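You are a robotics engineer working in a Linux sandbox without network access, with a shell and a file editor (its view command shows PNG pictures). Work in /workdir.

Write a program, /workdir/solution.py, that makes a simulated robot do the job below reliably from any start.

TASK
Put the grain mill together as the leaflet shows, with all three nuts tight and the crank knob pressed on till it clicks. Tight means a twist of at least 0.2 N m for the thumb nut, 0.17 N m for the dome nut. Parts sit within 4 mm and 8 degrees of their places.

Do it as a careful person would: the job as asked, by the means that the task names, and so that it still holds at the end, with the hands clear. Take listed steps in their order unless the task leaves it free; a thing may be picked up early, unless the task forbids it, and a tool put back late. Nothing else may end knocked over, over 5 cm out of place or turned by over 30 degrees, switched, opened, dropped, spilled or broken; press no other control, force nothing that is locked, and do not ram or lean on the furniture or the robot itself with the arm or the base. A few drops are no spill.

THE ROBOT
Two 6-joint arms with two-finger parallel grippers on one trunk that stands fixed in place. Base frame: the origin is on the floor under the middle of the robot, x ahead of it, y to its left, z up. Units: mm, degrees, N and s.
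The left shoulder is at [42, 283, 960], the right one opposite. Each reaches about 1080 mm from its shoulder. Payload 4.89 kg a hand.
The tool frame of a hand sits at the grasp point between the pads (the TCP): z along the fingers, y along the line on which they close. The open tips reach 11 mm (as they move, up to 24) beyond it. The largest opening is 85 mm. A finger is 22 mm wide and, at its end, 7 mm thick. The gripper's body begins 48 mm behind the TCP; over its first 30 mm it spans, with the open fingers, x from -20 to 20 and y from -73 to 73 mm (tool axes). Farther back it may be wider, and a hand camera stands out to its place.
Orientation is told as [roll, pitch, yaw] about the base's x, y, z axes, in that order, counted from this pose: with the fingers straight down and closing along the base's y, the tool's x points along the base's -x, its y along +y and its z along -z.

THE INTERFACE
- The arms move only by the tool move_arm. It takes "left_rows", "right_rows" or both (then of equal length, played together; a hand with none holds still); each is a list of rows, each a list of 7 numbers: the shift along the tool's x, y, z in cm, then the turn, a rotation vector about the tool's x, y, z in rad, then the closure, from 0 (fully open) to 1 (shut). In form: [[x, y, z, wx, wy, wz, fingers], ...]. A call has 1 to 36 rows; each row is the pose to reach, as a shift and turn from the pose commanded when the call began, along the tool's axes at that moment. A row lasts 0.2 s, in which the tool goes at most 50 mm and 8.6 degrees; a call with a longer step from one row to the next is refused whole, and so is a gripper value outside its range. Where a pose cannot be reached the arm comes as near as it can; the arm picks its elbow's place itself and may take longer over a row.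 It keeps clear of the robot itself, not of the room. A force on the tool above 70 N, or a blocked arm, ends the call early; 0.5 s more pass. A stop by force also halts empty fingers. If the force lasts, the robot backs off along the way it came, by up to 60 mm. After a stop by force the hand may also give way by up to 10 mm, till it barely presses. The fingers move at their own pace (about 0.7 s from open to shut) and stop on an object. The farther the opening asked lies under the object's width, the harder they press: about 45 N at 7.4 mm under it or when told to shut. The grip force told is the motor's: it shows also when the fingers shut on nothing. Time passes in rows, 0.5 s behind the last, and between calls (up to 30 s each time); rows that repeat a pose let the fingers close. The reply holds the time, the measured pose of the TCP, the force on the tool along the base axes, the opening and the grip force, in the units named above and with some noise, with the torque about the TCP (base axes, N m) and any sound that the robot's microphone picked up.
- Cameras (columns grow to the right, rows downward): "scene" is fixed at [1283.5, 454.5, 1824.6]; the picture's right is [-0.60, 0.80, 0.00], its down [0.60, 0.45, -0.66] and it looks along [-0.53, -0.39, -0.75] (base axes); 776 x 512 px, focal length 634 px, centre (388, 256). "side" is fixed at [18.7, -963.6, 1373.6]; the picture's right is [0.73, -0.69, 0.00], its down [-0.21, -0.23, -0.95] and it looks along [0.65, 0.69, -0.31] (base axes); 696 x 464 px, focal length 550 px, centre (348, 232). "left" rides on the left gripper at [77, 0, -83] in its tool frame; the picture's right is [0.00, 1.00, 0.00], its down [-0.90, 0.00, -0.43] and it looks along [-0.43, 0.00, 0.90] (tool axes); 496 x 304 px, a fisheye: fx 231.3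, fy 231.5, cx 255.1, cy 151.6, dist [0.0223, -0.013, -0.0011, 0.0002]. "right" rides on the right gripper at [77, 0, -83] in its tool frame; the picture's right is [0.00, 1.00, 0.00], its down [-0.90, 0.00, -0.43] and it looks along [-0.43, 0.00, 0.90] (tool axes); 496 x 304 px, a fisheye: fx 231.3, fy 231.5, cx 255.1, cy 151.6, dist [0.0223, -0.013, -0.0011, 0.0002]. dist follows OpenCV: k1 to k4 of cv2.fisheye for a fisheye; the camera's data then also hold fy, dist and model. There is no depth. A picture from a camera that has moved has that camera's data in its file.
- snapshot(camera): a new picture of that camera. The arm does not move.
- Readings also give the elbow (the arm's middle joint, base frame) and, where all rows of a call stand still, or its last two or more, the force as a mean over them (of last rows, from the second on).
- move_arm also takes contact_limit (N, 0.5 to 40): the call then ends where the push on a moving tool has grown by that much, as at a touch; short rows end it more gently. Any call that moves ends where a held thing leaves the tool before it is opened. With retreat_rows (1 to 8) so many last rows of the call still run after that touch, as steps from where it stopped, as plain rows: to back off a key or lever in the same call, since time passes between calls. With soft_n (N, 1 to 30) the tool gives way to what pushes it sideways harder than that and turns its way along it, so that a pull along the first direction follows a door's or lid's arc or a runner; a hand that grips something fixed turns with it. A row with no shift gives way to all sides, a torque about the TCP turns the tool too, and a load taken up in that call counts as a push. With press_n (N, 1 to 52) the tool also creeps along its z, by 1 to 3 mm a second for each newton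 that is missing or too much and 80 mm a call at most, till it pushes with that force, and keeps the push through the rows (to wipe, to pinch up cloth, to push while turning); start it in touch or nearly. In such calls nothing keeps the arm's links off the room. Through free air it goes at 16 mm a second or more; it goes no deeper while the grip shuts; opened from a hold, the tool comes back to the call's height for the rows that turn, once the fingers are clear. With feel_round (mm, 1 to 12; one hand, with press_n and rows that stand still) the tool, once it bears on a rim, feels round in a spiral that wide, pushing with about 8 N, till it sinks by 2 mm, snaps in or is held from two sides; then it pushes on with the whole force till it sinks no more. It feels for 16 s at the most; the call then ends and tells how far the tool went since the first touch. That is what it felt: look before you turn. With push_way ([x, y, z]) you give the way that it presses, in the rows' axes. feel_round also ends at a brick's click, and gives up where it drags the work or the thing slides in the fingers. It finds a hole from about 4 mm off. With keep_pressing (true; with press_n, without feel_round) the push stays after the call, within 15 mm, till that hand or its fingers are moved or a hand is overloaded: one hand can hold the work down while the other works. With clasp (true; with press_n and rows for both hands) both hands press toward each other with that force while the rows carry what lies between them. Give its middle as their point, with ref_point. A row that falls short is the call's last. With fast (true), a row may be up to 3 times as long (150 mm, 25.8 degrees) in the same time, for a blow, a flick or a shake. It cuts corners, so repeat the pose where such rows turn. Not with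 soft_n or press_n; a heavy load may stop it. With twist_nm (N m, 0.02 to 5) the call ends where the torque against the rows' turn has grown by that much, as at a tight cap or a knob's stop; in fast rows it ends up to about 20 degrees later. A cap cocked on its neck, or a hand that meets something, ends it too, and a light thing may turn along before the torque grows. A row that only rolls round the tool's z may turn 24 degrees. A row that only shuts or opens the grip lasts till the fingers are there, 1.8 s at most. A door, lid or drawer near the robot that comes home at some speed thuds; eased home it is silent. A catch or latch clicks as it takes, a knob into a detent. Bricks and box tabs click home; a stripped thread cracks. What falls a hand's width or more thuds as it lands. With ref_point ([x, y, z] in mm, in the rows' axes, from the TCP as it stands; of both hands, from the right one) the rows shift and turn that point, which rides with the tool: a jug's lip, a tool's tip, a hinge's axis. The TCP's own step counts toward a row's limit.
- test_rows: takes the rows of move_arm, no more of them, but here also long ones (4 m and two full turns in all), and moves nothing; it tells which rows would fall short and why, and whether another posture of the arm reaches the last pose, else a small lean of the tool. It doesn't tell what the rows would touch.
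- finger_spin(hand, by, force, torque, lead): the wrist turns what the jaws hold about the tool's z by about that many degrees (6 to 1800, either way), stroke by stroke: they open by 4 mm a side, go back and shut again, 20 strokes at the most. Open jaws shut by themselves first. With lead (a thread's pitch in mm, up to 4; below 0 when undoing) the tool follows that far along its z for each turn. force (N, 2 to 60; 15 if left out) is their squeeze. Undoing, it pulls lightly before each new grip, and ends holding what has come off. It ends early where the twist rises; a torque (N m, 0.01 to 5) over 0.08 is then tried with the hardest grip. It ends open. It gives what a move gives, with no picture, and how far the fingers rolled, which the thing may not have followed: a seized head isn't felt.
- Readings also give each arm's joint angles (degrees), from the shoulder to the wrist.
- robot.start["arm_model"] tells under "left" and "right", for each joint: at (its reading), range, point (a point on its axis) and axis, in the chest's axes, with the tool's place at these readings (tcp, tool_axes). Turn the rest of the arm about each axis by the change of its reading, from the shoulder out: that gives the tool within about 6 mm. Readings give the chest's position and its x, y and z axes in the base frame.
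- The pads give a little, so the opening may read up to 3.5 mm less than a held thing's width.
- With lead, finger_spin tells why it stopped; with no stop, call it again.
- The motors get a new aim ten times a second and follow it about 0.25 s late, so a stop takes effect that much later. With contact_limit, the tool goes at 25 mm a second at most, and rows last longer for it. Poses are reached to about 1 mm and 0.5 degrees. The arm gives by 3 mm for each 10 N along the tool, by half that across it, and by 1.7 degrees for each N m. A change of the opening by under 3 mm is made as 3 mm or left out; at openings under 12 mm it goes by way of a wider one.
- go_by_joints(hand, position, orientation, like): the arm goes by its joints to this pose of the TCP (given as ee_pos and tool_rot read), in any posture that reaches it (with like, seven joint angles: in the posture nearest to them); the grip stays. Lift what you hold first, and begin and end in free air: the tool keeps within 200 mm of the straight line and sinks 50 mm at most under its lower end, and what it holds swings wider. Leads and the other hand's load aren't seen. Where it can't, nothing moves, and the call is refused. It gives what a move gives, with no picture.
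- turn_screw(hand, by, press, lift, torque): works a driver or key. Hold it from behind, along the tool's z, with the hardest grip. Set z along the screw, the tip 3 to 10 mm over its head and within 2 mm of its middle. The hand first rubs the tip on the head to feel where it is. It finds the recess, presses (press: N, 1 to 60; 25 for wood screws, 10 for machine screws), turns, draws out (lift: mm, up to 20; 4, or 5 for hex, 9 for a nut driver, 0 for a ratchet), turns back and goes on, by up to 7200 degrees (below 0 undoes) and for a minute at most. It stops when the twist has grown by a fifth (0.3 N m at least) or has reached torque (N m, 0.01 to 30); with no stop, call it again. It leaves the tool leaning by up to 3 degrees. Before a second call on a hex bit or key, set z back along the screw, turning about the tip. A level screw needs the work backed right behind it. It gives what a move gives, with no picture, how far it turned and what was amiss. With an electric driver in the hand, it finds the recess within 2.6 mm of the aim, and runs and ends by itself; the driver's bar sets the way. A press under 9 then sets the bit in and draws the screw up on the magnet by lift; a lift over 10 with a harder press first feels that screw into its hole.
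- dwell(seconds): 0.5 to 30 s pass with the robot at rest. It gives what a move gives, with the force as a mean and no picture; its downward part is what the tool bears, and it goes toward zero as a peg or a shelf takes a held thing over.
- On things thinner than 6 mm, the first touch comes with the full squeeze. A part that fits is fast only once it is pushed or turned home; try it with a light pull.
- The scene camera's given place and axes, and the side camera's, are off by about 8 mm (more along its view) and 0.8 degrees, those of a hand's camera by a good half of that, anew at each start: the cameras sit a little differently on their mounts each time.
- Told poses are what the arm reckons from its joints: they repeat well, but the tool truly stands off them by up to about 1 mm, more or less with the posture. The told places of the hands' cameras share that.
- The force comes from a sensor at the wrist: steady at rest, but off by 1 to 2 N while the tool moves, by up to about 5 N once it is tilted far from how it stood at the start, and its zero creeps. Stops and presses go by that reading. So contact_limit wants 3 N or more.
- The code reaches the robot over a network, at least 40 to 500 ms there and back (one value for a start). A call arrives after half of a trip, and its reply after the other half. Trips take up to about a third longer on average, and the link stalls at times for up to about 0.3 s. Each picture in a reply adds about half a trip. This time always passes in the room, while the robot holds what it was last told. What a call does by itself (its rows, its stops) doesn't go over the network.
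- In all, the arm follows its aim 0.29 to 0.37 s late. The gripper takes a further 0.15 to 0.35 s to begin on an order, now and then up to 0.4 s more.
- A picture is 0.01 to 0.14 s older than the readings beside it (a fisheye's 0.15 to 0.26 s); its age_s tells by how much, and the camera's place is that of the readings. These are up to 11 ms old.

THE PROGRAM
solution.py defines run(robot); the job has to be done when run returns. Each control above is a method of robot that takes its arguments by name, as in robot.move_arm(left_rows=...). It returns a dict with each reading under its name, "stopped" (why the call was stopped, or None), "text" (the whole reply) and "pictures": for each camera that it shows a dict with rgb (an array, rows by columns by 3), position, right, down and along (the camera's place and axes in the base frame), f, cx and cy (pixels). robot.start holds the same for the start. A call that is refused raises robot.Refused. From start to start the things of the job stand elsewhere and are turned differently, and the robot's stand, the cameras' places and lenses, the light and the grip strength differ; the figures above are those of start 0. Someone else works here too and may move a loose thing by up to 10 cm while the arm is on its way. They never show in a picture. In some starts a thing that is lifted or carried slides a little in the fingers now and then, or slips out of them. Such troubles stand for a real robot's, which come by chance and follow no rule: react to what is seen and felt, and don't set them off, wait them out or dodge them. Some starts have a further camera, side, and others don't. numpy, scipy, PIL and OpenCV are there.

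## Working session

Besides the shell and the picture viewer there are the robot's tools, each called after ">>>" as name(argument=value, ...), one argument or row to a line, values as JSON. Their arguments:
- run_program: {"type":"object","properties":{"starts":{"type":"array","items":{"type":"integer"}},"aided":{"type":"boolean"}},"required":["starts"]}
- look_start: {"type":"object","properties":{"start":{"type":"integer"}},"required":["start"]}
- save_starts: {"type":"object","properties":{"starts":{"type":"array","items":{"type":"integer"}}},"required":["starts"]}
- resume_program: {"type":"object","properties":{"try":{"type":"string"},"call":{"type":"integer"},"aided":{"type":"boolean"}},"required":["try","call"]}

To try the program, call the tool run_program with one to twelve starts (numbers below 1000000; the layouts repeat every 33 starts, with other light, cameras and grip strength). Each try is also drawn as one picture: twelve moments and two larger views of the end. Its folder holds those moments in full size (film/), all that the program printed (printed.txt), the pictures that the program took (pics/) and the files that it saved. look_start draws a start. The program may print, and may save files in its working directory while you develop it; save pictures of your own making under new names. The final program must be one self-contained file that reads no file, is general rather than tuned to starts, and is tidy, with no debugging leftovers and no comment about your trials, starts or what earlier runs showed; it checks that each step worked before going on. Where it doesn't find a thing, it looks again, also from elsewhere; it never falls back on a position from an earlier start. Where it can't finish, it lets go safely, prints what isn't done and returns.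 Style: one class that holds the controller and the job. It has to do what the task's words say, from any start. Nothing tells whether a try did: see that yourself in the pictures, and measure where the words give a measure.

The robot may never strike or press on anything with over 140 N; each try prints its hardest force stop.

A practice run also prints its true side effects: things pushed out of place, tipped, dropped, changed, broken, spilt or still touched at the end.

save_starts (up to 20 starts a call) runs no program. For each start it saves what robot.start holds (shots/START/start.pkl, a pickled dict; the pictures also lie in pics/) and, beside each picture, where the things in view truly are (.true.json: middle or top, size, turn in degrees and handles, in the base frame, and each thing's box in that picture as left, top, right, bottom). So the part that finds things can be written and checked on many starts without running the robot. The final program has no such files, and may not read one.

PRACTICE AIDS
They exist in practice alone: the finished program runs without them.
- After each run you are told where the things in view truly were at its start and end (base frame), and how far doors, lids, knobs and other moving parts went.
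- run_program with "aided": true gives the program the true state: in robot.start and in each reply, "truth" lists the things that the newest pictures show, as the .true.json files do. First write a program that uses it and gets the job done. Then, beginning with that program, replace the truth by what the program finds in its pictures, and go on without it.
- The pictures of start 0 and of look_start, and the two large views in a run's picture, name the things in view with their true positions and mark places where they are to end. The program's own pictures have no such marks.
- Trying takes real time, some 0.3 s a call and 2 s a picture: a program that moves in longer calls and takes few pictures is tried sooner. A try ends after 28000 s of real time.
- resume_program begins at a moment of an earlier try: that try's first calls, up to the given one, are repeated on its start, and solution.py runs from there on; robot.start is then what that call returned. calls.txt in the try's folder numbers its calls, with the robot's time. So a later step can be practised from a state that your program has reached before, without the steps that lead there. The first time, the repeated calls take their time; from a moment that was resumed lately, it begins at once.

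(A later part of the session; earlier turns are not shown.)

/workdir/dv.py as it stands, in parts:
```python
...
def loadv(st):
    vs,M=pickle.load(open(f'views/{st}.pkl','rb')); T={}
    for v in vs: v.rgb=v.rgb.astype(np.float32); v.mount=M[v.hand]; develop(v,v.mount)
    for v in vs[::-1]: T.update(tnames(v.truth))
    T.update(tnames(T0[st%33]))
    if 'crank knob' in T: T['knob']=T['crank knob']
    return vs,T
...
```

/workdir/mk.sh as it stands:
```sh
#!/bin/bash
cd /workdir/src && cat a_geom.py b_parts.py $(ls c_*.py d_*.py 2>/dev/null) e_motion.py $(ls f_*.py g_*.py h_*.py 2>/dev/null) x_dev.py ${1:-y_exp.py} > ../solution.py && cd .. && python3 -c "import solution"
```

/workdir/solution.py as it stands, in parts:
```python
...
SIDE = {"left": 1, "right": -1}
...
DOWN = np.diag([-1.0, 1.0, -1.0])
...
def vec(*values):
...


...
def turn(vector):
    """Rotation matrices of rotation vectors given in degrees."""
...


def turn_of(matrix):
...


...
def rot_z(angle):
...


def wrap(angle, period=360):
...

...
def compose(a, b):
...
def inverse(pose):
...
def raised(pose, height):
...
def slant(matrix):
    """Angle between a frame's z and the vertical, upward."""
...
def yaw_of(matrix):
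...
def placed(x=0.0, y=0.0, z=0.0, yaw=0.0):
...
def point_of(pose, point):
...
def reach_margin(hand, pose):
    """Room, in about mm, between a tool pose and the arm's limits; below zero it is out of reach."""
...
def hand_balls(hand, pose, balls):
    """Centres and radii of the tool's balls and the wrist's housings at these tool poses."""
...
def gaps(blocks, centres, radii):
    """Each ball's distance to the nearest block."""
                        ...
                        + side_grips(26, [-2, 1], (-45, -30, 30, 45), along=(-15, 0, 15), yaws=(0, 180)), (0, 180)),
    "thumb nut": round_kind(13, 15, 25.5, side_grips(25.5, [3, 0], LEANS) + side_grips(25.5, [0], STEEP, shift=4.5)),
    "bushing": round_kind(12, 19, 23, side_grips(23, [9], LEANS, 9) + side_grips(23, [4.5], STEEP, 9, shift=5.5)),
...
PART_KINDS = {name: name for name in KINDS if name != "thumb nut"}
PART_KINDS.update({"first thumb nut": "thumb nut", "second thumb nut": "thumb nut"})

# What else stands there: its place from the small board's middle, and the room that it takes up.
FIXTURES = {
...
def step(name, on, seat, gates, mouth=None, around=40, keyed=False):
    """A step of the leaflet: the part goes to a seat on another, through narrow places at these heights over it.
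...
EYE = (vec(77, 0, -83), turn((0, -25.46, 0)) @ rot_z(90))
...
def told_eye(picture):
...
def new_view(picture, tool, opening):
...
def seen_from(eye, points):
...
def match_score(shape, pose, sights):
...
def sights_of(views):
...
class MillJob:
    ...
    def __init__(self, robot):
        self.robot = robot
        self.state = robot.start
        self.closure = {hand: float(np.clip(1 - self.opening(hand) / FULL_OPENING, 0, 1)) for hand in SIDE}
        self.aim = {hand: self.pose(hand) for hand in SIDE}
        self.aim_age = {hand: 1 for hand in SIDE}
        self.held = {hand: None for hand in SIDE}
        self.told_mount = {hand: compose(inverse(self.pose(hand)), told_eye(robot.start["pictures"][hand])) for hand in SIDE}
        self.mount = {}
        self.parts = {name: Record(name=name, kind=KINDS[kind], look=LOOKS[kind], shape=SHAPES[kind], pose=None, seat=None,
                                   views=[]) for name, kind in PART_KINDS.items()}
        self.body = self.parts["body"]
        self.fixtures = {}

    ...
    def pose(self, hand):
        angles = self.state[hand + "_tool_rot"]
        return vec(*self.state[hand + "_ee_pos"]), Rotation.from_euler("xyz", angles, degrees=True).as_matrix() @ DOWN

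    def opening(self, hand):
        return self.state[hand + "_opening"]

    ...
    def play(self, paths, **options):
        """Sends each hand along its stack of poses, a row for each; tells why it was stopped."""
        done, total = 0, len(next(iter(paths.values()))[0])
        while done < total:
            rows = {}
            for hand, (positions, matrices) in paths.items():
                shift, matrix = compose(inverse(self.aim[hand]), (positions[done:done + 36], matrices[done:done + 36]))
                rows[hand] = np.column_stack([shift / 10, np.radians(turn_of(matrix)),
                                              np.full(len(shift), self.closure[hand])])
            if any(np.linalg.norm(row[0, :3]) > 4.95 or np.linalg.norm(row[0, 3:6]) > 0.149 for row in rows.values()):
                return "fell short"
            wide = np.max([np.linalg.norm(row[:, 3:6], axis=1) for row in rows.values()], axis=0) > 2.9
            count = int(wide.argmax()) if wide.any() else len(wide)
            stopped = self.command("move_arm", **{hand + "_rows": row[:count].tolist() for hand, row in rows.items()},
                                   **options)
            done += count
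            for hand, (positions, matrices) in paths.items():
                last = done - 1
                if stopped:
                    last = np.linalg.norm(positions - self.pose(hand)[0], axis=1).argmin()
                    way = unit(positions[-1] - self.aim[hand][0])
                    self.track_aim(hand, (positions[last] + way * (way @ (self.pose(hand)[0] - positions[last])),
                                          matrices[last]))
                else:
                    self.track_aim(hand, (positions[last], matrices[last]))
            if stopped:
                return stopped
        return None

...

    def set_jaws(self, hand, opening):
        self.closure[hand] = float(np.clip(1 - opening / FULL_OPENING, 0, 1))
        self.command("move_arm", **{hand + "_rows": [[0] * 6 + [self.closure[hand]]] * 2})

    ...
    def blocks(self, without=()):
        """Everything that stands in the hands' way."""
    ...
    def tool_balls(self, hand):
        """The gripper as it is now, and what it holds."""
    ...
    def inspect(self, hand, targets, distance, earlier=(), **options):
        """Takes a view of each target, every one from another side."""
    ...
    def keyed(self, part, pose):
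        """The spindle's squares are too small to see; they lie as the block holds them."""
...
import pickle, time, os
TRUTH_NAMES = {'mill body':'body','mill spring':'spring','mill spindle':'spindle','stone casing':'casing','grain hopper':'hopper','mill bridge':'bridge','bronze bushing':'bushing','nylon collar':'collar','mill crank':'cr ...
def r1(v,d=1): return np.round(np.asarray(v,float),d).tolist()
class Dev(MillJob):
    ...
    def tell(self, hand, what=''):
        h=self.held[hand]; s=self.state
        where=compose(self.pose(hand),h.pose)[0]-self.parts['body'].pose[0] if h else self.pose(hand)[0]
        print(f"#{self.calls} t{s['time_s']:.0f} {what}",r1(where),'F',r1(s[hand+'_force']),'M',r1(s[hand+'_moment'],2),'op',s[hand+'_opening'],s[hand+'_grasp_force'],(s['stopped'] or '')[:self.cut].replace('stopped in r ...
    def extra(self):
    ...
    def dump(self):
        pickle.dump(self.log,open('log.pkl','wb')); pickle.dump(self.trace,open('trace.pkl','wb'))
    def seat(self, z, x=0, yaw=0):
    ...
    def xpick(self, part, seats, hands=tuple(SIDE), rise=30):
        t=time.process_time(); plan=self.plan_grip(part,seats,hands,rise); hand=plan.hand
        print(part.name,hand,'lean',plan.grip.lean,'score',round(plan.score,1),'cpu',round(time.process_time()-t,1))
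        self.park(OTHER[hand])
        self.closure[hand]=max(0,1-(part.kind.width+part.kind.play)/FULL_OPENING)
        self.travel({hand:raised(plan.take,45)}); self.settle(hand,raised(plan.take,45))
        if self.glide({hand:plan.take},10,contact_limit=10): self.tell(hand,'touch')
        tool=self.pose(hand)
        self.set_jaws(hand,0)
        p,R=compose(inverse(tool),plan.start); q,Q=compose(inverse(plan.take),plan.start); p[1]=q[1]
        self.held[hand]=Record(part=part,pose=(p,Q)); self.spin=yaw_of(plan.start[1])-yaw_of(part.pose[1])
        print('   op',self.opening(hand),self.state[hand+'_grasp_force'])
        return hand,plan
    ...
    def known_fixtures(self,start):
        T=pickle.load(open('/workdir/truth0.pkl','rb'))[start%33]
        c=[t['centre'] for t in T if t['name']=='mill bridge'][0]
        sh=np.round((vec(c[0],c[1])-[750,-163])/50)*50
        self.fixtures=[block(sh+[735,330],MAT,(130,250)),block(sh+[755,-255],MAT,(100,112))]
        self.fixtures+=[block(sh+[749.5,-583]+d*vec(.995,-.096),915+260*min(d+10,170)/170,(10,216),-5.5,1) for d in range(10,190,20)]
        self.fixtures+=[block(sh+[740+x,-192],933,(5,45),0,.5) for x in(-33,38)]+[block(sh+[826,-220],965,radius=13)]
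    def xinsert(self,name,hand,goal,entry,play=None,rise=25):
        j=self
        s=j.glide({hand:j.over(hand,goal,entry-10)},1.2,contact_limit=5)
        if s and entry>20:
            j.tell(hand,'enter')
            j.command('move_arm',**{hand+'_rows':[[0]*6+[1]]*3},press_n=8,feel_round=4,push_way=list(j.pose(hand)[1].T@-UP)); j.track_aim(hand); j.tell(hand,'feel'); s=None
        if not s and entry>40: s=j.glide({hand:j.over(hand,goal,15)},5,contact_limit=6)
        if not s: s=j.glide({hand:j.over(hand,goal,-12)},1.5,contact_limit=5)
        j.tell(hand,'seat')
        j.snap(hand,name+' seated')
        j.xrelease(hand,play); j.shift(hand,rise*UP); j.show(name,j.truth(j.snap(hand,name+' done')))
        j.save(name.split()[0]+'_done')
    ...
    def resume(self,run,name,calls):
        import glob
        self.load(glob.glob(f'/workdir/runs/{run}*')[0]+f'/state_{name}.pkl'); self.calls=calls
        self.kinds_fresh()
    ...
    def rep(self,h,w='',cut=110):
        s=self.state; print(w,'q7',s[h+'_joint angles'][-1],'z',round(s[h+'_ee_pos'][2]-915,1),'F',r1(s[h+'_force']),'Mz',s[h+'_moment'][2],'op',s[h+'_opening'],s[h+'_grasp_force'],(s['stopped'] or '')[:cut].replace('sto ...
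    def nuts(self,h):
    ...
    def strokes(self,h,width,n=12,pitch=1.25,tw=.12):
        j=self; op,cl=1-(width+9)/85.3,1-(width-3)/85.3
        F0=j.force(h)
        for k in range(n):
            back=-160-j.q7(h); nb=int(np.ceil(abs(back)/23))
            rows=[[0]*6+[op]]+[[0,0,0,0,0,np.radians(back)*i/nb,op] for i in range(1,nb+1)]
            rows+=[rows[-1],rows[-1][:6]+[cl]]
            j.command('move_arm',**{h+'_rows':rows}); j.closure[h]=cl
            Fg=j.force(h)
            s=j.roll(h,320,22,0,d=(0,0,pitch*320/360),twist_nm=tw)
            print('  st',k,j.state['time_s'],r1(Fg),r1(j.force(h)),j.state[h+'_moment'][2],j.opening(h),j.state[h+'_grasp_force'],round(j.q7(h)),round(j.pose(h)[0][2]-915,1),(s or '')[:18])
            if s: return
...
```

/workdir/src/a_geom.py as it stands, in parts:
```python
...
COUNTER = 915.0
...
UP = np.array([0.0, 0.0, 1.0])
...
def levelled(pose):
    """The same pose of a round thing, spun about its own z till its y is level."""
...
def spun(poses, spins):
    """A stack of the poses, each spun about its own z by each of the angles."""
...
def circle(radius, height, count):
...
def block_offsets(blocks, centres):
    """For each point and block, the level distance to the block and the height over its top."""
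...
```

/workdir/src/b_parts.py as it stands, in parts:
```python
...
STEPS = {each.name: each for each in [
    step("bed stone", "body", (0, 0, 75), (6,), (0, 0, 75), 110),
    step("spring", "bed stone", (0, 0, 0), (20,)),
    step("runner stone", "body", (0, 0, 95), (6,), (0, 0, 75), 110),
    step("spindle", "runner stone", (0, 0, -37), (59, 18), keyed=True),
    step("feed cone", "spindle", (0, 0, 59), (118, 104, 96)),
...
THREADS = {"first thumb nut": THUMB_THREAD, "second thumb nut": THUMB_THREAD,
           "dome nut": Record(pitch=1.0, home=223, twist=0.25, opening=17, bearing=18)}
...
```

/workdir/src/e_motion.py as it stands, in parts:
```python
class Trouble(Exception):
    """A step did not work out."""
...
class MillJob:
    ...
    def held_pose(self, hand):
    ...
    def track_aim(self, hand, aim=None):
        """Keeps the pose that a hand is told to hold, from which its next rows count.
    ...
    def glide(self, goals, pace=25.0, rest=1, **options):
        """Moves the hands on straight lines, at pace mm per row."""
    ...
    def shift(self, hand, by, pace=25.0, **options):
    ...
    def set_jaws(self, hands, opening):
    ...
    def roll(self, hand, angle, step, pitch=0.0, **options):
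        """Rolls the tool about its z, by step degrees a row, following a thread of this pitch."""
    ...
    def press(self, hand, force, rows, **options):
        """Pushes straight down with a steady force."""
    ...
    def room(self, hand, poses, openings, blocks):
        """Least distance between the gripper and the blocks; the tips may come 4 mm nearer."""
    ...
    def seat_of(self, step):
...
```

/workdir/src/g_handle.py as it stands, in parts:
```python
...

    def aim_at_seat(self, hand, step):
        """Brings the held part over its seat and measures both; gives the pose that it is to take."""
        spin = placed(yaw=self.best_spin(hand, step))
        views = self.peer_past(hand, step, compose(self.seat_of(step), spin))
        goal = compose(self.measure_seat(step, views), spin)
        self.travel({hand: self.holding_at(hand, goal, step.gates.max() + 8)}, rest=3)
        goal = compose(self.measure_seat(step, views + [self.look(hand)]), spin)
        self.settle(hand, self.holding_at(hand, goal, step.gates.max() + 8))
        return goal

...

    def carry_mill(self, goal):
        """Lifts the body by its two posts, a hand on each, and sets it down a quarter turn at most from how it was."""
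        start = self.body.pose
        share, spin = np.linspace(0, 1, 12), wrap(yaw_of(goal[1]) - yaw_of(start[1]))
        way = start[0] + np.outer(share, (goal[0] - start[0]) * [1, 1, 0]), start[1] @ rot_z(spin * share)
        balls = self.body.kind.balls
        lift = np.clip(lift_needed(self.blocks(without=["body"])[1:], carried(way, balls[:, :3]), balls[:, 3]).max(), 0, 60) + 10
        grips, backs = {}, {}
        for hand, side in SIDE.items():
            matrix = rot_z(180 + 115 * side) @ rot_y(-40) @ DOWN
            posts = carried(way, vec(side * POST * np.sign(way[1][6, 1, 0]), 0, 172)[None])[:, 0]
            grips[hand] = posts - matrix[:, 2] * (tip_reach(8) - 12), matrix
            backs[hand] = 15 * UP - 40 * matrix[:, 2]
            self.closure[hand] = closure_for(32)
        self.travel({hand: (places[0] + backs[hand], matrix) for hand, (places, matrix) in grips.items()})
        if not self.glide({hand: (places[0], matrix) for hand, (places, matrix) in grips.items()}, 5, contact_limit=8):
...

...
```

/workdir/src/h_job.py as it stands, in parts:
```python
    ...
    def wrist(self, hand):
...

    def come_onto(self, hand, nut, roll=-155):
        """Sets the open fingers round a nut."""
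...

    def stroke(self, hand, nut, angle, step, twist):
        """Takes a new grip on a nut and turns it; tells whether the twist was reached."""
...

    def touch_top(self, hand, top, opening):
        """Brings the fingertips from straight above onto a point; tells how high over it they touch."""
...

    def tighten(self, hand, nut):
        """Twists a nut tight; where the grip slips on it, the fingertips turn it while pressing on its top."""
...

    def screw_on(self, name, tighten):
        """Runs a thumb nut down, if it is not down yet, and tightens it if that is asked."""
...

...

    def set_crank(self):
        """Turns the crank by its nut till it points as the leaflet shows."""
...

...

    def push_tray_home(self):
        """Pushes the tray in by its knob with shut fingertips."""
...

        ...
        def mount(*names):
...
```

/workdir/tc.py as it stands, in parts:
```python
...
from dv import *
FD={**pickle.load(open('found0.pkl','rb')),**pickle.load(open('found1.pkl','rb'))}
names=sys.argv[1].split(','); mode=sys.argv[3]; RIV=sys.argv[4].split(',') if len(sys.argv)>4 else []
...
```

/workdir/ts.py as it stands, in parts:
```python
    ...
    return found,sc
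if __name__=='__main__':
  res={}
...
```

```bash
cd /workdir; ls runs/026_start48 runs/026_start48/pics | head -20; head -5 runs/026_start48/calls.txt
cat > src/x_dev.py <<'E'


# ======================= DEV ONLY =======================
import pickle, time, os, traceback
TRUTH_NAMES = {'mill body':'body','mill spring':'spring','mill spindle':'spindle','stone casing':'casing','grain hopper':'hopper','mill bridge':'bridge','bronze bushing':'bushing','nylon collar':'collar','mill crank':'crank','flour tray':'tray','crank knob':'knob'}
def r1(v,d=1): return np.round(np.asarray(v,float),d).tolist()
class Dev(MillJob):
    calls=0; out=None; trace=[]; metas=[]; seen={}; piece=0; saved=0; depth=0
    def note(self,*a):
        if Dev.out is None: Dev.out=open('log.txt','w')
        print(f"#{self.calls} t{self.state['time_s']:.0f}",*a,file=Dev.out,flush=True)
    def command(self, control, **a):
        try:
            return super().command(control, **a)
        except self.robot.Refused as e:
            self.note('REFUSED',e); raise
        finally:
            self.calls+=1; s=self.state
            self.trace.append((self.calls,control,a,{k:v for k,v in s.items() if k not in('pictures','truth')}))
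            hs=[h for h in SIDE if h+'_rows' in a]; opts={k:v for k,v in a.items() if 'rows' not in k and k!='push_way'}
            ex=self.extra()
            if opts or s['stopped'] or ex:
                for h in hs:
                    where=seen_from(self.body.pose,self.held_pose(h)[0] if self.held[h] else self.pose(h)[0]) if self.body.pose else self.pose(h)[0]
                    self.note('    ',h[0],opts,r1(where),'F',r1(s[h+'_force']),'Mz',s[h+'_moment'][2],'op',s[h+'_opening'],s[h+'_grasp_force'],'q',round(s[h+'_joint angles'][-1]),(s['stopped'] or '').split(';')[0].replace('stopped in row','STOP').replace(' hand): the force on the tool changed by as much as was asked',')')[:90],ex)
    def extra(self):
        return ' | '.join(l for l in self.state['text'].split('\n') if l.strip() and not any(l.startswith(k) for k in('time','left','right','chest','stopped')))[:200]
    def truth(self, r):
        out={}
        for t in r['truth'] if isinstance(r['truth'],list) else r['truth']['things']:
            n=TRUTH_NAMES.get(t['name'],t['name'])
            if n=='thumb nut': n='second thumb nut' if 'first thumb nut' in out else 'first thumb nut'
            out[n]=t
        return out
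    def snapshot(self, hand):
        r=self.robot.snapshot(camera=hand); self.calls+=1; picture=r['pictures'][hand]
        v=new_view(picture, compose(told_eye(picture), inverse(self.told_mount[hand])), self.opening(hand))
        T=self.truth(r) if r.get('truth') else {}; self.seen.update(T); v.call=self.calls; h=self.held[hand]
        self.metas.append(dict(call=self.calls,hand=hand,lens=v.lens,tool=v.tool,opening=v.opening,truth=T,mount=self.mount.get(hand),piece=self.piece,
                               held=h and (h.part.name,h.pose),poses={n:(p.pose,p.seat) for n,p in self.parts.items()}))
        return v
    def err(self,name,pose):
        ts=[t for n,t in self.seen.items() if PART_KINDS.get(n)==PART_KINDS[name]]
        if not ts or pose is None: return ''
        c=point_of(pose,self.parts[name].shape.centre); t=min(ts,key=lambda t:np.linalg.norm(vec(*t['centre'])-c))
        return f"err {r1(c-t['centre'])} tilt {slant(pose[1]):.0f}/{t['tilt']} yaw {yaw_of(pose[1]):.0f}/{t['yaw']:.0f}"
    def gauge(self, hold, sights):
        old=hold.pose; super().gauge(hold,sights)
        self.note('  gauge',r1(hold.pose[0]-old[0]),r1(turn_of(hold.pose[1]@old[1].T)),f'{hold.score:.2f}',self.err(hold.part.name,compose(sights[0][0].tool,hold.pose)))
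    def confirm(self, part, hand):
        ok=super().confirm(part,hand)
        self.note(' confirm',part.name,ok,len(part.views),f'{match_score(part.shape,part.pose,sights_of(part.views)):.2f}',self.err(part.name,part.pose)); return ok
    def hunt(self, part, last, attempt):
        super().hunt(part,last,attempt); self.note(' HUNT',part.name,attempt,self.err(part.name,part.pose))
    def reach_for(self, step):
        p=super().reach_for(step)
        self.note(' plan',p.hand,f'{p.score:.1f} cost {p.grip.cost:.1f} play {p.play} tilt {slant(compose(p.start,p.grip.pose)[1]@DOWN):.0f} drop {p.grip.drop}',self.err(step.name,self.parts[step.name].pose)); return p
    def measure(self, part, views, slack, focus=None, spread=3, start=None):
        f=super().measure(part,views,slack,focus,spread,start)
        if start is None and spread==3:
            d=compose(inverse(part.pose),f.pose); self.note('  meas',part.name,'focus' if focus else '',len(views),f'{f.score:.2f}',r1(d[0]),r1(turn_of(d[1])),self.err(part.name,f.pose))
        return f
    def measure_spin(self, part, *a):
        super().measure_spin(part,*a); self.note(' spin',part.name,round(yaw_of(part.seat[1]),1),self.err(part.name,part.pose))
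    def take_stock(self):
        super().take_stock()
        for n,p in self.parts.items(): self.note(' stock',n,p.pose is not None and r1(p.pose[0],0),self.err(n,p.pose))
    def come_clear(self):
        self.note('!!!! CLEAR',traceback.format_exc(limit=0).strip()[-150:]); super().come_clear()
    def attempt(self, action, *a):
        self.note('==',self.piece,action.__name__,*a,f'cpu {time.process_time():.0f}')
        super().attempt(action,*a); self.piece+=1; self.save()
    def save(self):
        d={k:v for k,v in self.__dict__.items() if k not in('robot','state','parts','body','held')}
        d['poses']={n:(p.pose,p.seat) for n,p in self.parts.items()}
        pickle.dump(d,open(f'state_{self.piece}.pkl','wb')); self.note('   saved',self.piece,'at call',self.calls)
    def load(self, run, piece):
        import glob
        d=pickle.load(open(glob.glob(f'/workdir/runs/{run}*')[0]+f'/state_{piece}.pkl','rb'))
        for n,(pose,seat) in d.pop('poses').items(): self.parts[n].pose,self.parts[n].seat=pose,seat
        self.__dict__.update(d); self.skip=piece
    skip=0; until=99
    def pieces(self): return super().pieces()[self.skip:self.until]
    def dump(self):
        pickle.dump(self.metas,open('metas.pkl','wb')); pickle.dump(self.trace,open('trace.pkl','wb'))
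E
cat > src/y_full.py <<'E'
def run(robot):
    j=Dev(robot)
    try: j.run()
    finally: j.dump()
E
sed -i 's/y_exp.py/y_full.py/' mk.sh
cat > mock.py <<'E'
import pickle,sys,time,traceback
import solution as S
from solution import *
F={**pickle.load(open('found0.pkl','rb')),**pickle.load(open('found1.pkl','rb'))}
T0=pickle.load(open('truth0.pkl','rb'))
start0=pickle.load(open('shots/0/start.pkl','rb'))
S.fit=lambda shape,pose,*a,**k: pose
S.edge_score=lambda *a: .5
S.paint_score=lambda *a: .5
S.refit=lambda look,pose,*a,**k: Record(pose=pose,score=.5)
class Refused(Exception): pass
class Robot:
    Refused=Refused
    def __init__(s):
        s.start=dict(start0); s.P={h:(vec(*start0[h+'_ee_pos']),DOWN) for h in SIDE}; s.op={h:85.3 for h in SIDE}; s.t=0; s.n=0; s.worst={}; s.turned=0
    def move_arm(s,**a):
        j=s.job; stopped=None; s.n+=1; text=''
        for h in SIDE:
            rows=a.get(h+'_rows')
            if rows is None: continue
            rows=np.array(rows,float); assert 1<=len(rows)<=36,len(rows)
            poses=compose(s.P[h],(rows[:,:3]*10,turn(np.degrees(rows[:,3:6]))))
            allp=np.vstack([s.P[h][0],poses[0]]); allm=np.concatenate([[s.P[h][1]],poses[1]])
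            st=turn_of(np.swapaxes(allm[:-1],1,2)@allm[1:]); pure=abs(st[:,:2]).max(1)<.01
            if np.linalg.norm(np.diff(allp,axis=0),axis=1).max()>50 or (np.linalg.norm(st,axis=1)>np.where(pure,24,8.6)).any(): raise Refused('long row '+traceback.extract_stack()[-4].name)
            where=next(f.name for f in traceback.extract_stack()[::-1] if f.name not in('move_arm','command','play','glide','shift','travel','settle','park','inspect','<genexpr>'))
            m=reach_margin(h,poses).min()
            if m<-4: s.worst[f'reach:{where}:{j.what}']=round(m)
            if j.body.pose is not None and where not in('descend','pick','come_onto','stroke','roll','touch_top','set_jaws','press','carry_mill','move','push_tray_home','aim_at_seat'):
                c,r=hand_balls(h,poses,j.tool_balls(h)); g=gaps(j.blocks(),c,r).min(1)
                if g.min()<min(0,g[0]-1,g[-1]-1): s.worst[f'hit:{where}:{j.what}']=round(g.min())
            s.P[h]=(poses[0][-1],poses[1][-1]); n=len(rows)
            if where=='touch_top' and 'contact_limit' in a: stopped='force'; s.P[h]=raised(s.P[h],6)
            if 'twist_nm' in a:
                s.turned+=1
                if a['twist_nm']<.2 and s.turned>6 or 'press_n' in a: stopped='torque'; s.turned=0
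            if 'press_n' in a: text='heard: snap'
            want=85.3*(1-rows[-1,6])
            if rows[-1,6]<1 or where=='touch_top': s.op[h]=want
            elif where=='stroke': s.op[h]=25
            elif where=='set_jaws':
                up=traceback.extract_stack()[-4].name; s.op[h]={'pick':s.width,'carry_mill':8,'set_crank':24}.get(up,0)
            elif not j.held[h] and where not in('roll','carry_mill'): s.op[h]=0
        s.t+=n*.2+1
        r=dict(start0,stopped=stopped,text=text,time_s=s.t)
        for h in SIDE:
            r[h+'_ee_pos']=s.P[h][0].tolist(); r[h+'_tool_rot']=Rotation.from_matrix(s.P[h][1]@DOWN).as_euler('xyz',degrees=True).tolist(); r[h+'_opening']=s.op[h]
        return r
    width=0
class Mock(MillJob):
    what=''; pics=0
    def take_stock(s):
        f=F[s.st]; s.mount={h:EYE for h in SIDE}; s.plans=[]
        for n,p in f.items():
            if n in s.parts: s.parts[n].pose=p
            else: s.fixtures[n]=p
        t=[x for x in T0[s.st%33] if x['name']=='mill body'][0]; s.body.pose=(f['body'][0],rot_z(t['yaw']))
        for n,p in s.parts.items():
            if p.pose is None: p.pose=(f['small board'][0]+[60,-130,0],np.eye(3)); print('  missing',n)
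        s.parts['spindle'].pose=s.keyed(s.parts['spindle'],s.parts['spindle'].pose)
    def look(s,h): s.pics+=1; s.robot.t+=.7; return Record(eye=compose(s.pose(h),EYE))
    def confirm(s,part,hand):
        part.views=s.inspect(hand,[point_of(part.pose,part.shape.centre)]*2,125+.8*part.shape.size,part.views,without=[part.name])
        if len(part.views)<2: s.robot.worst['views:'+part.name]=len(part.views)
        return True
    def look_at(s,part,*a,**k):
        v=super().look_at(part,*a,**k)
        if len(v)<2: s.robot.worst['seatviews:'+part.name]=len(v)
        return v
    def measure_spin(s,part,*a): s.seat(part,placed(*part.seat[0],yaw_of(part.seat[1])))
    def reach_for(s,step):
        p=super().reach_for(step); s.robot.width=s.parts[step.name].kind.width
        if p.score<-9: s.plans.append(f"{step.name[:7]}:{p.hand[0]}{p.score:.0f}/t{slant(compose(p.start,p.grip.pose)[1]@DOWN):.0f}")
        return p
    def descend(s,hand,goal,gates,lowest):
        return super().descend(hand,goal,gates,s.held[hand].drop)
    def carry_mill(s,goal):
        s.plans.append(f'MOVE{r1(goal[0][:2]-s.body.pose[0][:2],0)}{wrap(yaw_of(goal[1])-yaw_of(s.body.pose[1])):.0f}'); super().carry_mill(goal)
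    def attempt(s,action,*a):
        s.what=(a[0] if a else action.__name__); super().attempt(action,*a)
S.darkness=lambda view,pose: .3 if abs(wrap(yaw_of(pose[1])-yaw_of(J.body.pose[1])))<5 else 1
for st in eval(sys.argv[1]) if len(sys.argv)>1 else sorted(F):
    if st not in F: continue
    r=Robot(); J=j=Mock(r); r.job=j; j.st=st; t=time.process_time()
    try: j.run()
    except Exception: traceback.print_exc(limit=-3)
    print(st%33,f'cpu{time.process_time()-t:.0f} t{r.t:.0f} n{r.n} p{j.pics}',*j.plans,r.worst,flush=True)
E
./mk.sh; ls shots | head -3; export OMP_NUM_THREADS=1; python3 mock.py '[42]'
```

```text
runs/026_start48:
calls.txt
film
film.png
log.pkl
pics
printed.txt
solution.py

runs/026_start48/pics:
000_left.json
000_left.png
000_right.json
000_right.png
000_scene.json
000_scene.png
000_side.json
000_side.png
002_left.json
002_left.png
1 3.0 s move_arm
2 3.2 s snapshot
3 3.5 s snapshot
4 7.0 s move_arm
5 7.2 s snapshot
0
1
10
The mill is put together.
9 cpu9 t1274 n337 p133 feed co:r-13/t30 bridge:r-15/t15 bushing:r-17/t15 {'reach:tighten:second thumb nut': -14, 'reach:tighten:first thumb nut': -14, 'reach:tighten:mount_dome_nut': -14}
```

```bash
cd /workdir; python3 - <<'E'
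s=open('src/h_job.py').read()
a=s.index('    def tighten(self'); b=s.index('    def screw_on(self')
s=s[:a]+'''    def press_tight(self, hand, nut):
        """Turns a nut with the fingertips pressing on its top; tells whether its twist was reached."""
        thread = THREADS[nut.name]
        top = np.append(self.aim[hand][0][:2], nut.pose[0][2] + thread.bearing)
        self.set_jaws([hand], nut.kind.width + 9)
        for _ in range(4):
            self.glide({hand: (top + 38 * UP, self.aim[hand][1])}, 8)
            self.roll(hand, -120 - self.wrist(hand), 22)
            self.touch_top(hand, top, thread.opening)
            self.press(hand, 50, 6, keep_pressing=True)
            stopped = self.roll(hand, 140, 4, press_n=50, twist_nm=thread.twist)
            self.shift(hand, 20 * UP, 6)
            self.track_aim(hand)
            if "torque" in (stopped or ""):
                return True
        return False

    def tighten(self, hand, nut):
        """Twists a nut tight: by its sides, and from above where the grip slips first."""
        twist = THREADS[nut.name].twist
        if not any(self.stroke(hand, nut, 260, 8, twist) for _ in range(2)) and not self.press_tight(hand, nut):
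            self.undone.append(f"the {nut.name} may not be tight")

'''+s[b:]
open('src/h_job.py','w').write(s)
E
./mk.sh; export OMP_NUM_THREADS=1; (python3 mock.py 'range(33,66,2)' > o0.txt 2>&1 &  python3 mock.py 'range(34,66,2)' > o1.txt 2>&1; wait); cat o0.txt o1.txt | grep -v "put together" | cut -c1-420
```

```text
there is no room to grip the bridge
there is no room to grip the bridge
there is no room to grip the bridge
there is no room to grip the bridge
Not done: fit the bridge; run the first thumb nut down; tighten the second thumb nut; tighten the first thumb nut; fit the bushing; fit the collar; fit the crank; tighten the dome nut; press the knob on; set the crank; slide the tray in
0 cpu6 t449 n115 p60 MOVE[-32.0, -17.0]-91 feed co:r-13/t30 {}
  missing spring
there is no room to grip the spring
there is no room to grip the spring
there is no room to grip the spring
there is no room to grip the spring
Not done: fit the spring; fit the runner stone; fit the spindle; fit the feed cone; fit the casing; fit the hopper; fit the bridge; run the first thumb nut down; tighten the second thumb nut; tighten the first thumb nut; fit the bushing; fit the collar; fit the crank; tighten the dome nut; press the knob on; set the crank; slide the tray in
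2 cpu2 t183 n49 p20 MOVE[2.0, -1.0]-90 MOVE[0.0, 0.0]-86 {}
4 cpu10 t1281 n338 p133 feed co:r-19/t35 collar:r-15/t15 knob:r-10/t20 {}
no free way to a pose
no free way to a pose
no free way to a pose
no free way to a pose
Not done: fit the casing; fit the hopper; fit the bridge; run the first thumb nut down; tighten the second thumb nut; tighten the first thumb nut; fit the bushing; fit the collar; fit the crank; tighten the dome nut; press the knob on; set the crank; slide the tray in
6 cpu5 t429 n111 p52 spring:r-16/t28 feed co:r-17/t45 {}
no free way to a pose
no free way to a pose
no free way to a pose
no free way to a pose
Not done: tighten the second thumb nut; tighten the first thumb nut; fit the bushing; fit the collar; fit the crank; tighten the dome nut; press the knob on; set the crank; slide the tray in
8 cpu6 t612 n162 p76 MOVE[-20.0, 23.0]-5 feed co:r-12/t45 {}
there is no room to grip the bridge
there is no room to grip the bridge
there is no room to grip the bridge
there is no room to grip the bridge
Not done: fit the bridge; run the first thumb nut down; tighten the second thumb nut; tighten the first thumb nut; fit the bushing; fit the collar; fit the crank; tighten the dome nut; press the knob on; set the crank; slide the tray in
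10 cpu6 t448 n116 p60 MOVE[-42.0, -11.0]0 feed co:r-13/t30 {}
12 cpu10 t1312 n349 p135 MOVE[1.0, -0.0]80 feed co:r-13/t45 bridge:r-10/t15 {}
there is no room to grip the crank
there is no room to grip the crank
there is no room to grip the crank
there is no room to grip the crank
Not done: fit the crank; tighten the dome nut; press the knob on; set the crank; slide the tray in
14 cpu8 t951 n247 p102 feed co:r-12/t30 first t:r-13/t20 second :r-9/t18 collar:r-12/t15 {'reach:stroke:second thumb nut': -13, 'reach:roll:second thumb nut': -18}
there is no room to grip the knob
there is no room to grip the knob
there is no room to grip the knob
there is no room to grip the knob
Not done: press the knob on; set the crank; slide the tray in
16 cpu9 t1187 n315 p123 feed co:r-11/t8 collar:r-12/t0 {'reach:stroke:second thumb nut': -17, 'reach:roll:second thumb nut': -12}
there is no room to grip the collar
there is no room to grip the collar
there is no room to grip the collar
there is no room to grip the collar
Not done: fit the collar; fit the crank; tighten the dome nut; press the knob on; set the crank; slide the tray in
18 cpu7 t927 n235 p95 feed co:r-12/t30 {'reach:roll:second thumb nut': -18, 'reach:stroke:second thumb nut': -11}
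20 cpu10 t1332 n358 p133 feed co:r-13/t30 collar:r-10/t0 {'reach:stroke:second thumb nut': -20, 'reach:roll:second thumb nut': -19, 'reach:roll:mount_dome_nut': -18, 'reach:stroke:mount_dome_nut': -11}
there is no room to grip the feed cone
there is no room to grip the feed cone
there is no room to grip the feed cone
there is no room to grip the feed cone
Not done: fit the feed cone; fit the casing; fit the hopper; fit the bridge; run the first thumb nut down; tighten the second thumb nut; tighten the first thumb nut; fit the bushing; fit the collar; fit the crank; tighten the dome nut; press the knob on; set the crank; slide the tray in
22 cpu3 t269 n65 p37 {}
24 cpu10 t1309 n342 p133 feed co:r-16/t45 bushing:r-25/t15 collar:l-17/t15 knob:r-13/t20 {}
there is no room to grip the first thumb nut
there is no room to grip the first thumb nut
there is no room to grip the first thumb nut
there is no room to grip the first thumb nut
Not done: run the first thumb nut down; tighten the second thumb nut; tighten the first thumb nut; fit the bushing; fit the collar; fit the crank; tighten the dome nut; press the knob on; set the crank; slide the tray in
28 cpu5 t506 n128 p67 MOVE[-71.0, 23.0]100 feed co:r-13/t10 {}
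1 cpu10 t1326 n353 p135 MOVE[-2.0, -1.0]-93 feed co:r-14/t20 collar:r-23/t14 knob:r-20/t22 {}
there is no room to grip the spring
there is no room to grip the spring
there is no room to grip the spring
there is no room to grip the spring
Not done: fit the spring; fit the runner stone; fit the spindle; fit the feed cone; fit the casing; fit the hopper; fit the bridge; run the first thumb nut down; tighten the second thumb nut; tighten the first thumb nut; fit the bushing; fit the collar; fit the crank; tighten the dome nut; press the knob on; set the crank; slide the tray in
3 cpu2 t131 n27 p16 {}
there is no room to grip the crank
there is no room to grip the crank
there is no room to grip the crank
there is no room to grip the crank
Not done: fit the crank; tighten the dome nut; press the knob on; set the crank; slide the tray in
5 cpu9 t975 n258 p104 MOVE[-9.0, -2.0]-91 feed co:r-17/t30 collar:r-9/t0 {'reach:roll:second thumb nut': -18, 'reach:stroke:second thumb nut': -9}
there is no room to grip the first thumb nut
there is no room to grip the first thumb nut
there is no room to grip the first thumb nut
there is no room to grip the first thumb nut
Not done: run the first thumb nut down; tighten the second thumb nut; tighten the first thumb nut; fit the bushing; fit the collar; fit the crank; tighten the dome nut; press the knob on; set the crank; slide the tray in
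7 cpu6 t457 n115 p65 feed co:r-13/t30 bridge:r-11/t15 {}
9 cpu9 t1277 n340 p133 feed co:r-13/t30 bridge:r-15/t15 bushing:r-17/t15 {}
there is no room to grip the knob
there is no room to grip the knob
there is no room to grip the knob
there is no room to grip the knob
Not done: press the knob on; set the crank; slide the tray in
11 cpu9 t1168 n301 p123 feed co:r-12/t15 bridge:r-11/t15 collar:r-9/t0 {}
no free way to a pose
no free way to a pose
no free way to a pose
no free way to a pose
Not done: tighten the second thumb nut; tighten the first thumb nut; fit the bushing; fit the collar; fit the crank; tighten the dome nut; press the knob on; set the crank; slide the tray in
13 cpu5 t622 n163 p76 MOVE[-18.0, 13.0]-13 spring:r-14/t44 feed co:r-13/t36 {}
  missing spring
there is no room to grip the spring
there is no room to grip the spring
there is no room to grip the spring
there is no room to grip the spring
Not done: fit the spring; fit the runner stone; fit the spindle; fit the feed cone; fit the casing; fit the hopper; fit the bridge; run the first thumb nut down; tighten the second thumb nut; tighten the first thumb nut; fit the bushing; fit the collar; fit the crank; tighten the dome nut; press the knob on; set the crank; slide the tray in
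15 cpu2 t117 n28 p16 {}
17 cpu10 t1348 n363 p137 MOVE[2.0, 1.0]-90 MOVE[0.0, 0.0]-85 feed co:r-13/t31 bridge:r-19/t15 {}
there is no room to grip the bridge
there is no room to grip the bridge
there is no room to grip the bridge
there is no room to grip the bridge
Not done: fit the bridge; run the first thumb nut down; tighten the second thumb nut; tighten the first thumb nut; fit the bushing; fit the collar; fit the crank; tighten the dome nut; press the knob on; set the crank; slide the tray in
19 cpu6 t493 n127 p62 MOVE[-1.0, -2.0]-90 MOVE[0.0, 0.0]-90 feed co:r-14/t30 {}
there is no room to grip the collar
there is no room to grip the collar
there is no room to grip the collar
there is no room to grip the collar
Not done: fit the collar; fit the crank; tighten the dome nut; press the knob on; set the crank; slide the tray in
21 cpu7 t882 n225 p95 feed co:r-31/t15 {}
no free way to a pose
no free way to a pose
no free way to a pose
no free way to a pose
no free way to a pose
no free way to a pose
no free way to a pose
no free way to a pose
no free way to a pose
no free way to a pose
no free way to a pose
no free way to a pose
no free way to a pose
no free way to a pose
Not done: tighten the first thumb nut; fit the bushing; fit the collar; fit the crank; tighten the dome nut; press the knob on; set the crank; slide the tray in
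25 cpu12 t719 n191 p75 feed co:r-12/t30 bridge:r-13/t15 {'reach:roll:second thumb nut': -8, 'reach:stroke:second thumb nut': -14, 'reach:press_tight:second thumb nut': -8, 'seatviews:second thumb nut': 0}
27 cpu9 t1255 n336 p133 feed co:r-13/t30 bridge:r-12/t15 {}
29 cpu9 t1281 n337 p133 spring:r-11/t0 feed co:r-14/t45 bridge:r-9/t15 first t:r-13/t51 {}
```

```bash
cd /workdir; python3 - <<'E'
s=open('mock.py').read()
s=s.replace('''        s.what=(a[0] if a else action.__name__); super().attempt(action,*a)''','''        s.what=(a[0] if a else action.__name__)
        try: action(*a)
        except (Trouble,Refused) as e:
            s.plans.append(f'!!{s.what}: {e} @'+'>'.join(f.name for f in traceback.extract_tb(e.__traceback__)[2:-1]))
            pickle.dump({k:v for k,v in s.__dict__.items() if k!='robot'},open(f'/tmp/fail_{s.st%33}_{s.what[:5]}.pkl','wb'))
            if 'no room' in str(e) and s.what in STEPS:
                part=s.parts[s.what]; seat=compose(inverse(s.body.pose),s.seat_of(STEPS[s.what])); s.seat(part,seat)
            else: raise Trouble('x')''')
s=s.replace("class Refused(Exception)","S.print=lambda *a:0\nclass Refused(Exception)")
s=s.replace("print('  missing',n)","s.plans.append('missing '+n)").replace("[60,-130,0]","[-60,-150,0]")
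s=s.replace("for st in eval(","for st in [] if __name__!='__main__' else eval(")
open('mock.py','w').write(s)
E
cat > why.py <<'E'
from mock import *
import glob
def load(f):
    j=Mock.__new__(Mock); j.__dict__.update(pickle.load(open(f,'rb'))); return j
def plan_map(j,name,size=130,sc=1.6):
    p=j.parts[name]; c=point_of(p.pose,p.shape.centre); n=int(2*size*sc); g=np.linspace(size,-size,n)
    P=np.stack([*np.meshgrid(c[0]+g,c[1]+g,indexing='ij'),np.zeros((n,n))],-1).reshape(-1,3)
    B=j.blocks(); B=B[block_offsets(B,c)[0]<200]; a,_=block_offsets(B,P); H=np.where(a<0,B[:,-1]-COUNTER,0).max(1).reshape(n,n)
    im=cv2.applyColorMap((np.sqrt(np.clip(H,0,100)/100)*255).astype(np.uint8),cv2.COLORMAP_TURBO)
    cv2.circle(im,(n//2,n//2),3,(255,255,255),-1); cv2.putText(im,f'{j.st%33} {name} t{slant(p.pose[1]):.0f} {r1(c,0)}',(4,14),0,.45,(255,255,255)); return im
def why(j,name):
    part=j.parts[name]; kind=part.kind; step=STEPS[name]; blocks=j.blocks(without=[name])
    pose=levelled(part.pose) if kind.round else part.pose
    poses=[pose,compose(pose,(kind.height*UP,DOWN))] if kind.reversible else [pose]
    starts,goals=spun(poses,kind.spins),spun([j.seat_of(step)],kind.fits); out=[]
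    for grip,hand in product(kind.grips,SIDE):
        takes,puts=compose(starts,grip.pose),compose(raised(goals,grip.drop),grip.pose)
        ok=(abs(takes[1][:,2,1])<.27)&(slant(takes[1]@DOWN)<70); r=[]
        for P,op,rise,al in((takes,(kind.width,kind.width+8),60,ok),(puts,(kind.width,kind.width+8),step.gates.max()+10,True)):
            reach=np.minimum(reach_margin(hand,P),reach_margin(hand,raised(P,rise))); room=j.room(hand,P,op,blocks)
            v=np.where(al,np.minimum(reach/3+2,room),-99); k=v.argmax(); r.append((round(float(v[k]),1),round(reach[k]),round(float(room[k]),1)))
        out.append((min(r[0][0],r[1][0]),hand[0],round(float(slant(grip.pose[1]@DOWN))),r))
    out.sort(key=lambda o:-o[0]); print(j.st%33,name,'tilt',round(slant(pose[1])),*out[:2])
if __name__=='__main__':
    ims=[]
    for f in sorted(glob.glob('/tmp/fail_*.pkl')):
        j=load(f)
        if 'no room' in j.plans[-1]:
            name=j.plans[-1].split('grip the ')[1].split(' @')[0]; why(j,name); ims.append(plan_map(j,name,110,1.3))
    while len(ims)%5: ims.append(ims[0]*0)
    cv2.imwrite('v.png',np.vstack([np.hstack(ims[k:k+5]) for k in range(0,len(ims),5)]))
E
cat > mall.sh <<'E'
export OMP_NUM_THREADS=1; rm -f /tmp/fail_*; (python3 mock.py 'range(33,66,2)' > o0.txt 2>&1 &  python3 mock.py 'range(34,66,2)' > o1.txt 2>&1; wait); cat o0.txt o1.txt | sort -n
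E
bash mall.sh | grep -o '^[0-9]* \|!![^!{]*' | tr '\n' ' ' | sed 's/ \([0-9]\+\)  /\n\1 /g' | cut -c1-260; python3 why.py
```

```text
0  !!bridge: there is no room to grip the bridge @put_in>pick>reach_for collar:r-10/t0  !!mount_knob: there is no room to grip the knob @mount_part>put_in>pick>reach_for 
1 2  !!bridge: there is no room to grip the bridge @put_in>pick>reach_for  !!second thumb nut: no free way to a pose @screw_on>come_onto>hover_over 
3 !!spring: there is no room to grip the spring @put_in>pick>reach_for feed co:r-12/t10  !!second thumb nut: no free way to a pose @screw_on>come_onto>hover_over 
4 5  !!crank: there is no room to grip the crank @put_in>pick>reach_for 
6 !!casing: no free way to a pose @put_in>aim_at_seat 
7 !!first thumb nut: there is no room to grip the first thumb nut @mount_part>put_in>pick>reach_for 
8 !!second thumb nut: no free way to a pose @screw_on>come_onto>hover_over 
9 10  !!bridge: there is no room to grip the bridge @put_in>pick>reach_for bushing:r-11/t15 collar:r-12/t0 knob:r-9/t21 
11 !!mount_knob: there is no room to grip the knob @mount_part>put_in>pick>reach_for 
12 13  !!second thumb nut: no free way to a pose @screw_on>come_onto>hover_over 
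14 !!crank: there is no room to grip the crank @put_in>pick>reach_for 
15 16  !!mount_knob: there is no room to grip the knob @mount_part>put_in>pick>reach_for 
17 18  !!collar: there is no room to grip the collar @put_in>pick>reach_for  !!mount_knob: there is no room to grip the knob @mount_part>put_in>pick>reach_for 
19 !!bridge: there is no room to grip the bridge @put_in>pick>reach_for 
20 21  !!collar: there is no room to grip the collar @put_in>pick>reach_for 
22 !!feed cone: there is no room to grip the feed cone @put_in>pick>reach_for  !!bridge: there is no room to grip the bridge @put_in>pick>reach_for  !!second thumb nut: no free way to a pose @screw_on>come_onto>hover_over 
24 25  !!first thumb nut: no free way to a pose @screw_on>park 
27 28  !!first thumb nut: there is no room to grip the first thumb nut @mount_part>put_in>pick>reach_for  !!second thumb nut: no free way to a pose @screw_on>come_onto>hover_over 
29 
0 bridge tilt 0 (-1.1, 'r', 15, [(-1.1, -3, -1.1), (10.4, 67, 10.4)]) (-1.1, 'r', 15, [(-1.1, -3, -1.1), (10.4, 67, 10.4)])
0 knob tilt 102 (-46.7, 'r', 60, [(-46.7, -146, -7.0), (15.6, 41, 15.6)]) (-47.1, 'r', 60, [(-47.1, -147, -7.2), (15.9, 42, 16.9)])
10 bridge tilt 0 (-7.2, 'l', 0, [(-7.2, -22, -7.2), (5.9, 12, 8.5)]) (-7.2, 'r', 0, [(-7.2, 1, -7.2), (8.5, 25, 8.5)])
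11 knob tilt 85 (-7.1, 'r', 45, [(-7.1, 50, -7.1), (15.9, 85, 15.9)]) (-13.6, 'r', 60, [(-13.6, 75, -13.6), (15.4, 40, 15.6)])
14 crank tilt 0 (1.6, 'r', 45, [(1.6, 43, 1.6), (10.4, 95, 10.4)]) (1.6, 'l', 45, [(1.6, 54, 1.6), (18.8, 93, 18.8)])
16 knob tilt 81 (-2.5, 'r', 60, [(-2.5, -13, 0.8), (16.8, 44, 16.9)]) (-2.5, 'r', 60, [(-2.5, -13, 1.4), (15.6, 44, 15.6)])
18 collar tilt 72 (-0.3, 'r', 60, [(-0.3, -3, -0.3), (6.4, 24, 6.4)]) (-4.2, 'r', 60, [(-4.2, -3, -4.2), (4.3, 24, 4.3)])
18 knob tilt 81 (-7.0, 'r', 45, [(-7.0, 58, -7.0), (15.9, 68, 15.9)]) (-14.6, 'r', 60, [(-14.6, 82, -14.6), (15.6, 45, 15.6)])
19 bridge tilt 0 (-7.0, 'l', 0, [(-7.0, 18, -7.0), (7.3, 16, 8.5)]) (-7.0, 'r', 0, [(-7.0, 110, -7.0), (8.5, 100, 8.5)])
21 collar tilt 93 (-0.3, 'r', 60, [(-0.3, 43, -0.3), (4.3, 13, 4.3)]) (-0.4, 'r', 60, [(-0.4, 43, -0.4), (6.4, 30, 6.4)])
22 bridge tilt 0 (-6.7, 'l', 15, [(-6.7, 116, -6.7), (10.4, 103, 10.4)]) (-6.7, 'r', 15, [(-6.7, 120, -6.7), (10.4, 96, 10.4)])
22 feed cone tilt 22 (-2.4, 'r', 45, [(-2.4, 17, -2.4), (5.9, 57, 5.9)]) (-2.4, 'r', 45, [(-2.4, 93, -2.4), (5.9, 57, 5.9)])
28 first thumb nut tilt 0 (-0.4, 'r', 15, [(-0.4, -4, -0.4), (13.6, 36, 13.6)]) (-0.4, 'r', 15, [(-0.4, -4, -0.4), (13.6, 36, 13.6)])
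2 bridge tilt 0 (-2.1, 'l', 15, [(-2.1, 14, -2.1), (10.4, 90, 10.4)]) (-2.1, 'r', 15, [(-2.1, 14, -2.1), (10.4, 48, 10.4)])
3 spring tilt 0 (1.4, 'r', 0, [(1.4, 110, 1.4), (5.2, 50, 5.2)]) (1.1, 'r', 15, [(1.1, 131, 1.1), (5.9, 116, 5.9)])
5 crank tilt 0 (1.7, 'l', 45, [(1.7, 71, 1.7), (10.4, 99, 10.4)]) (1.7, 'r', 45, [(1.7, 66, 1.7), (10.4, 44, 10.4)])
7 first thumb nut tilt 0 (0.7, 'r', 15, [(0.7, 97, 0.7), (13.6, 52, 13.6)]) (0.7, 'r', 15, [(0.7, 97, 0.7), (13.6, 52, 13.6)])
```

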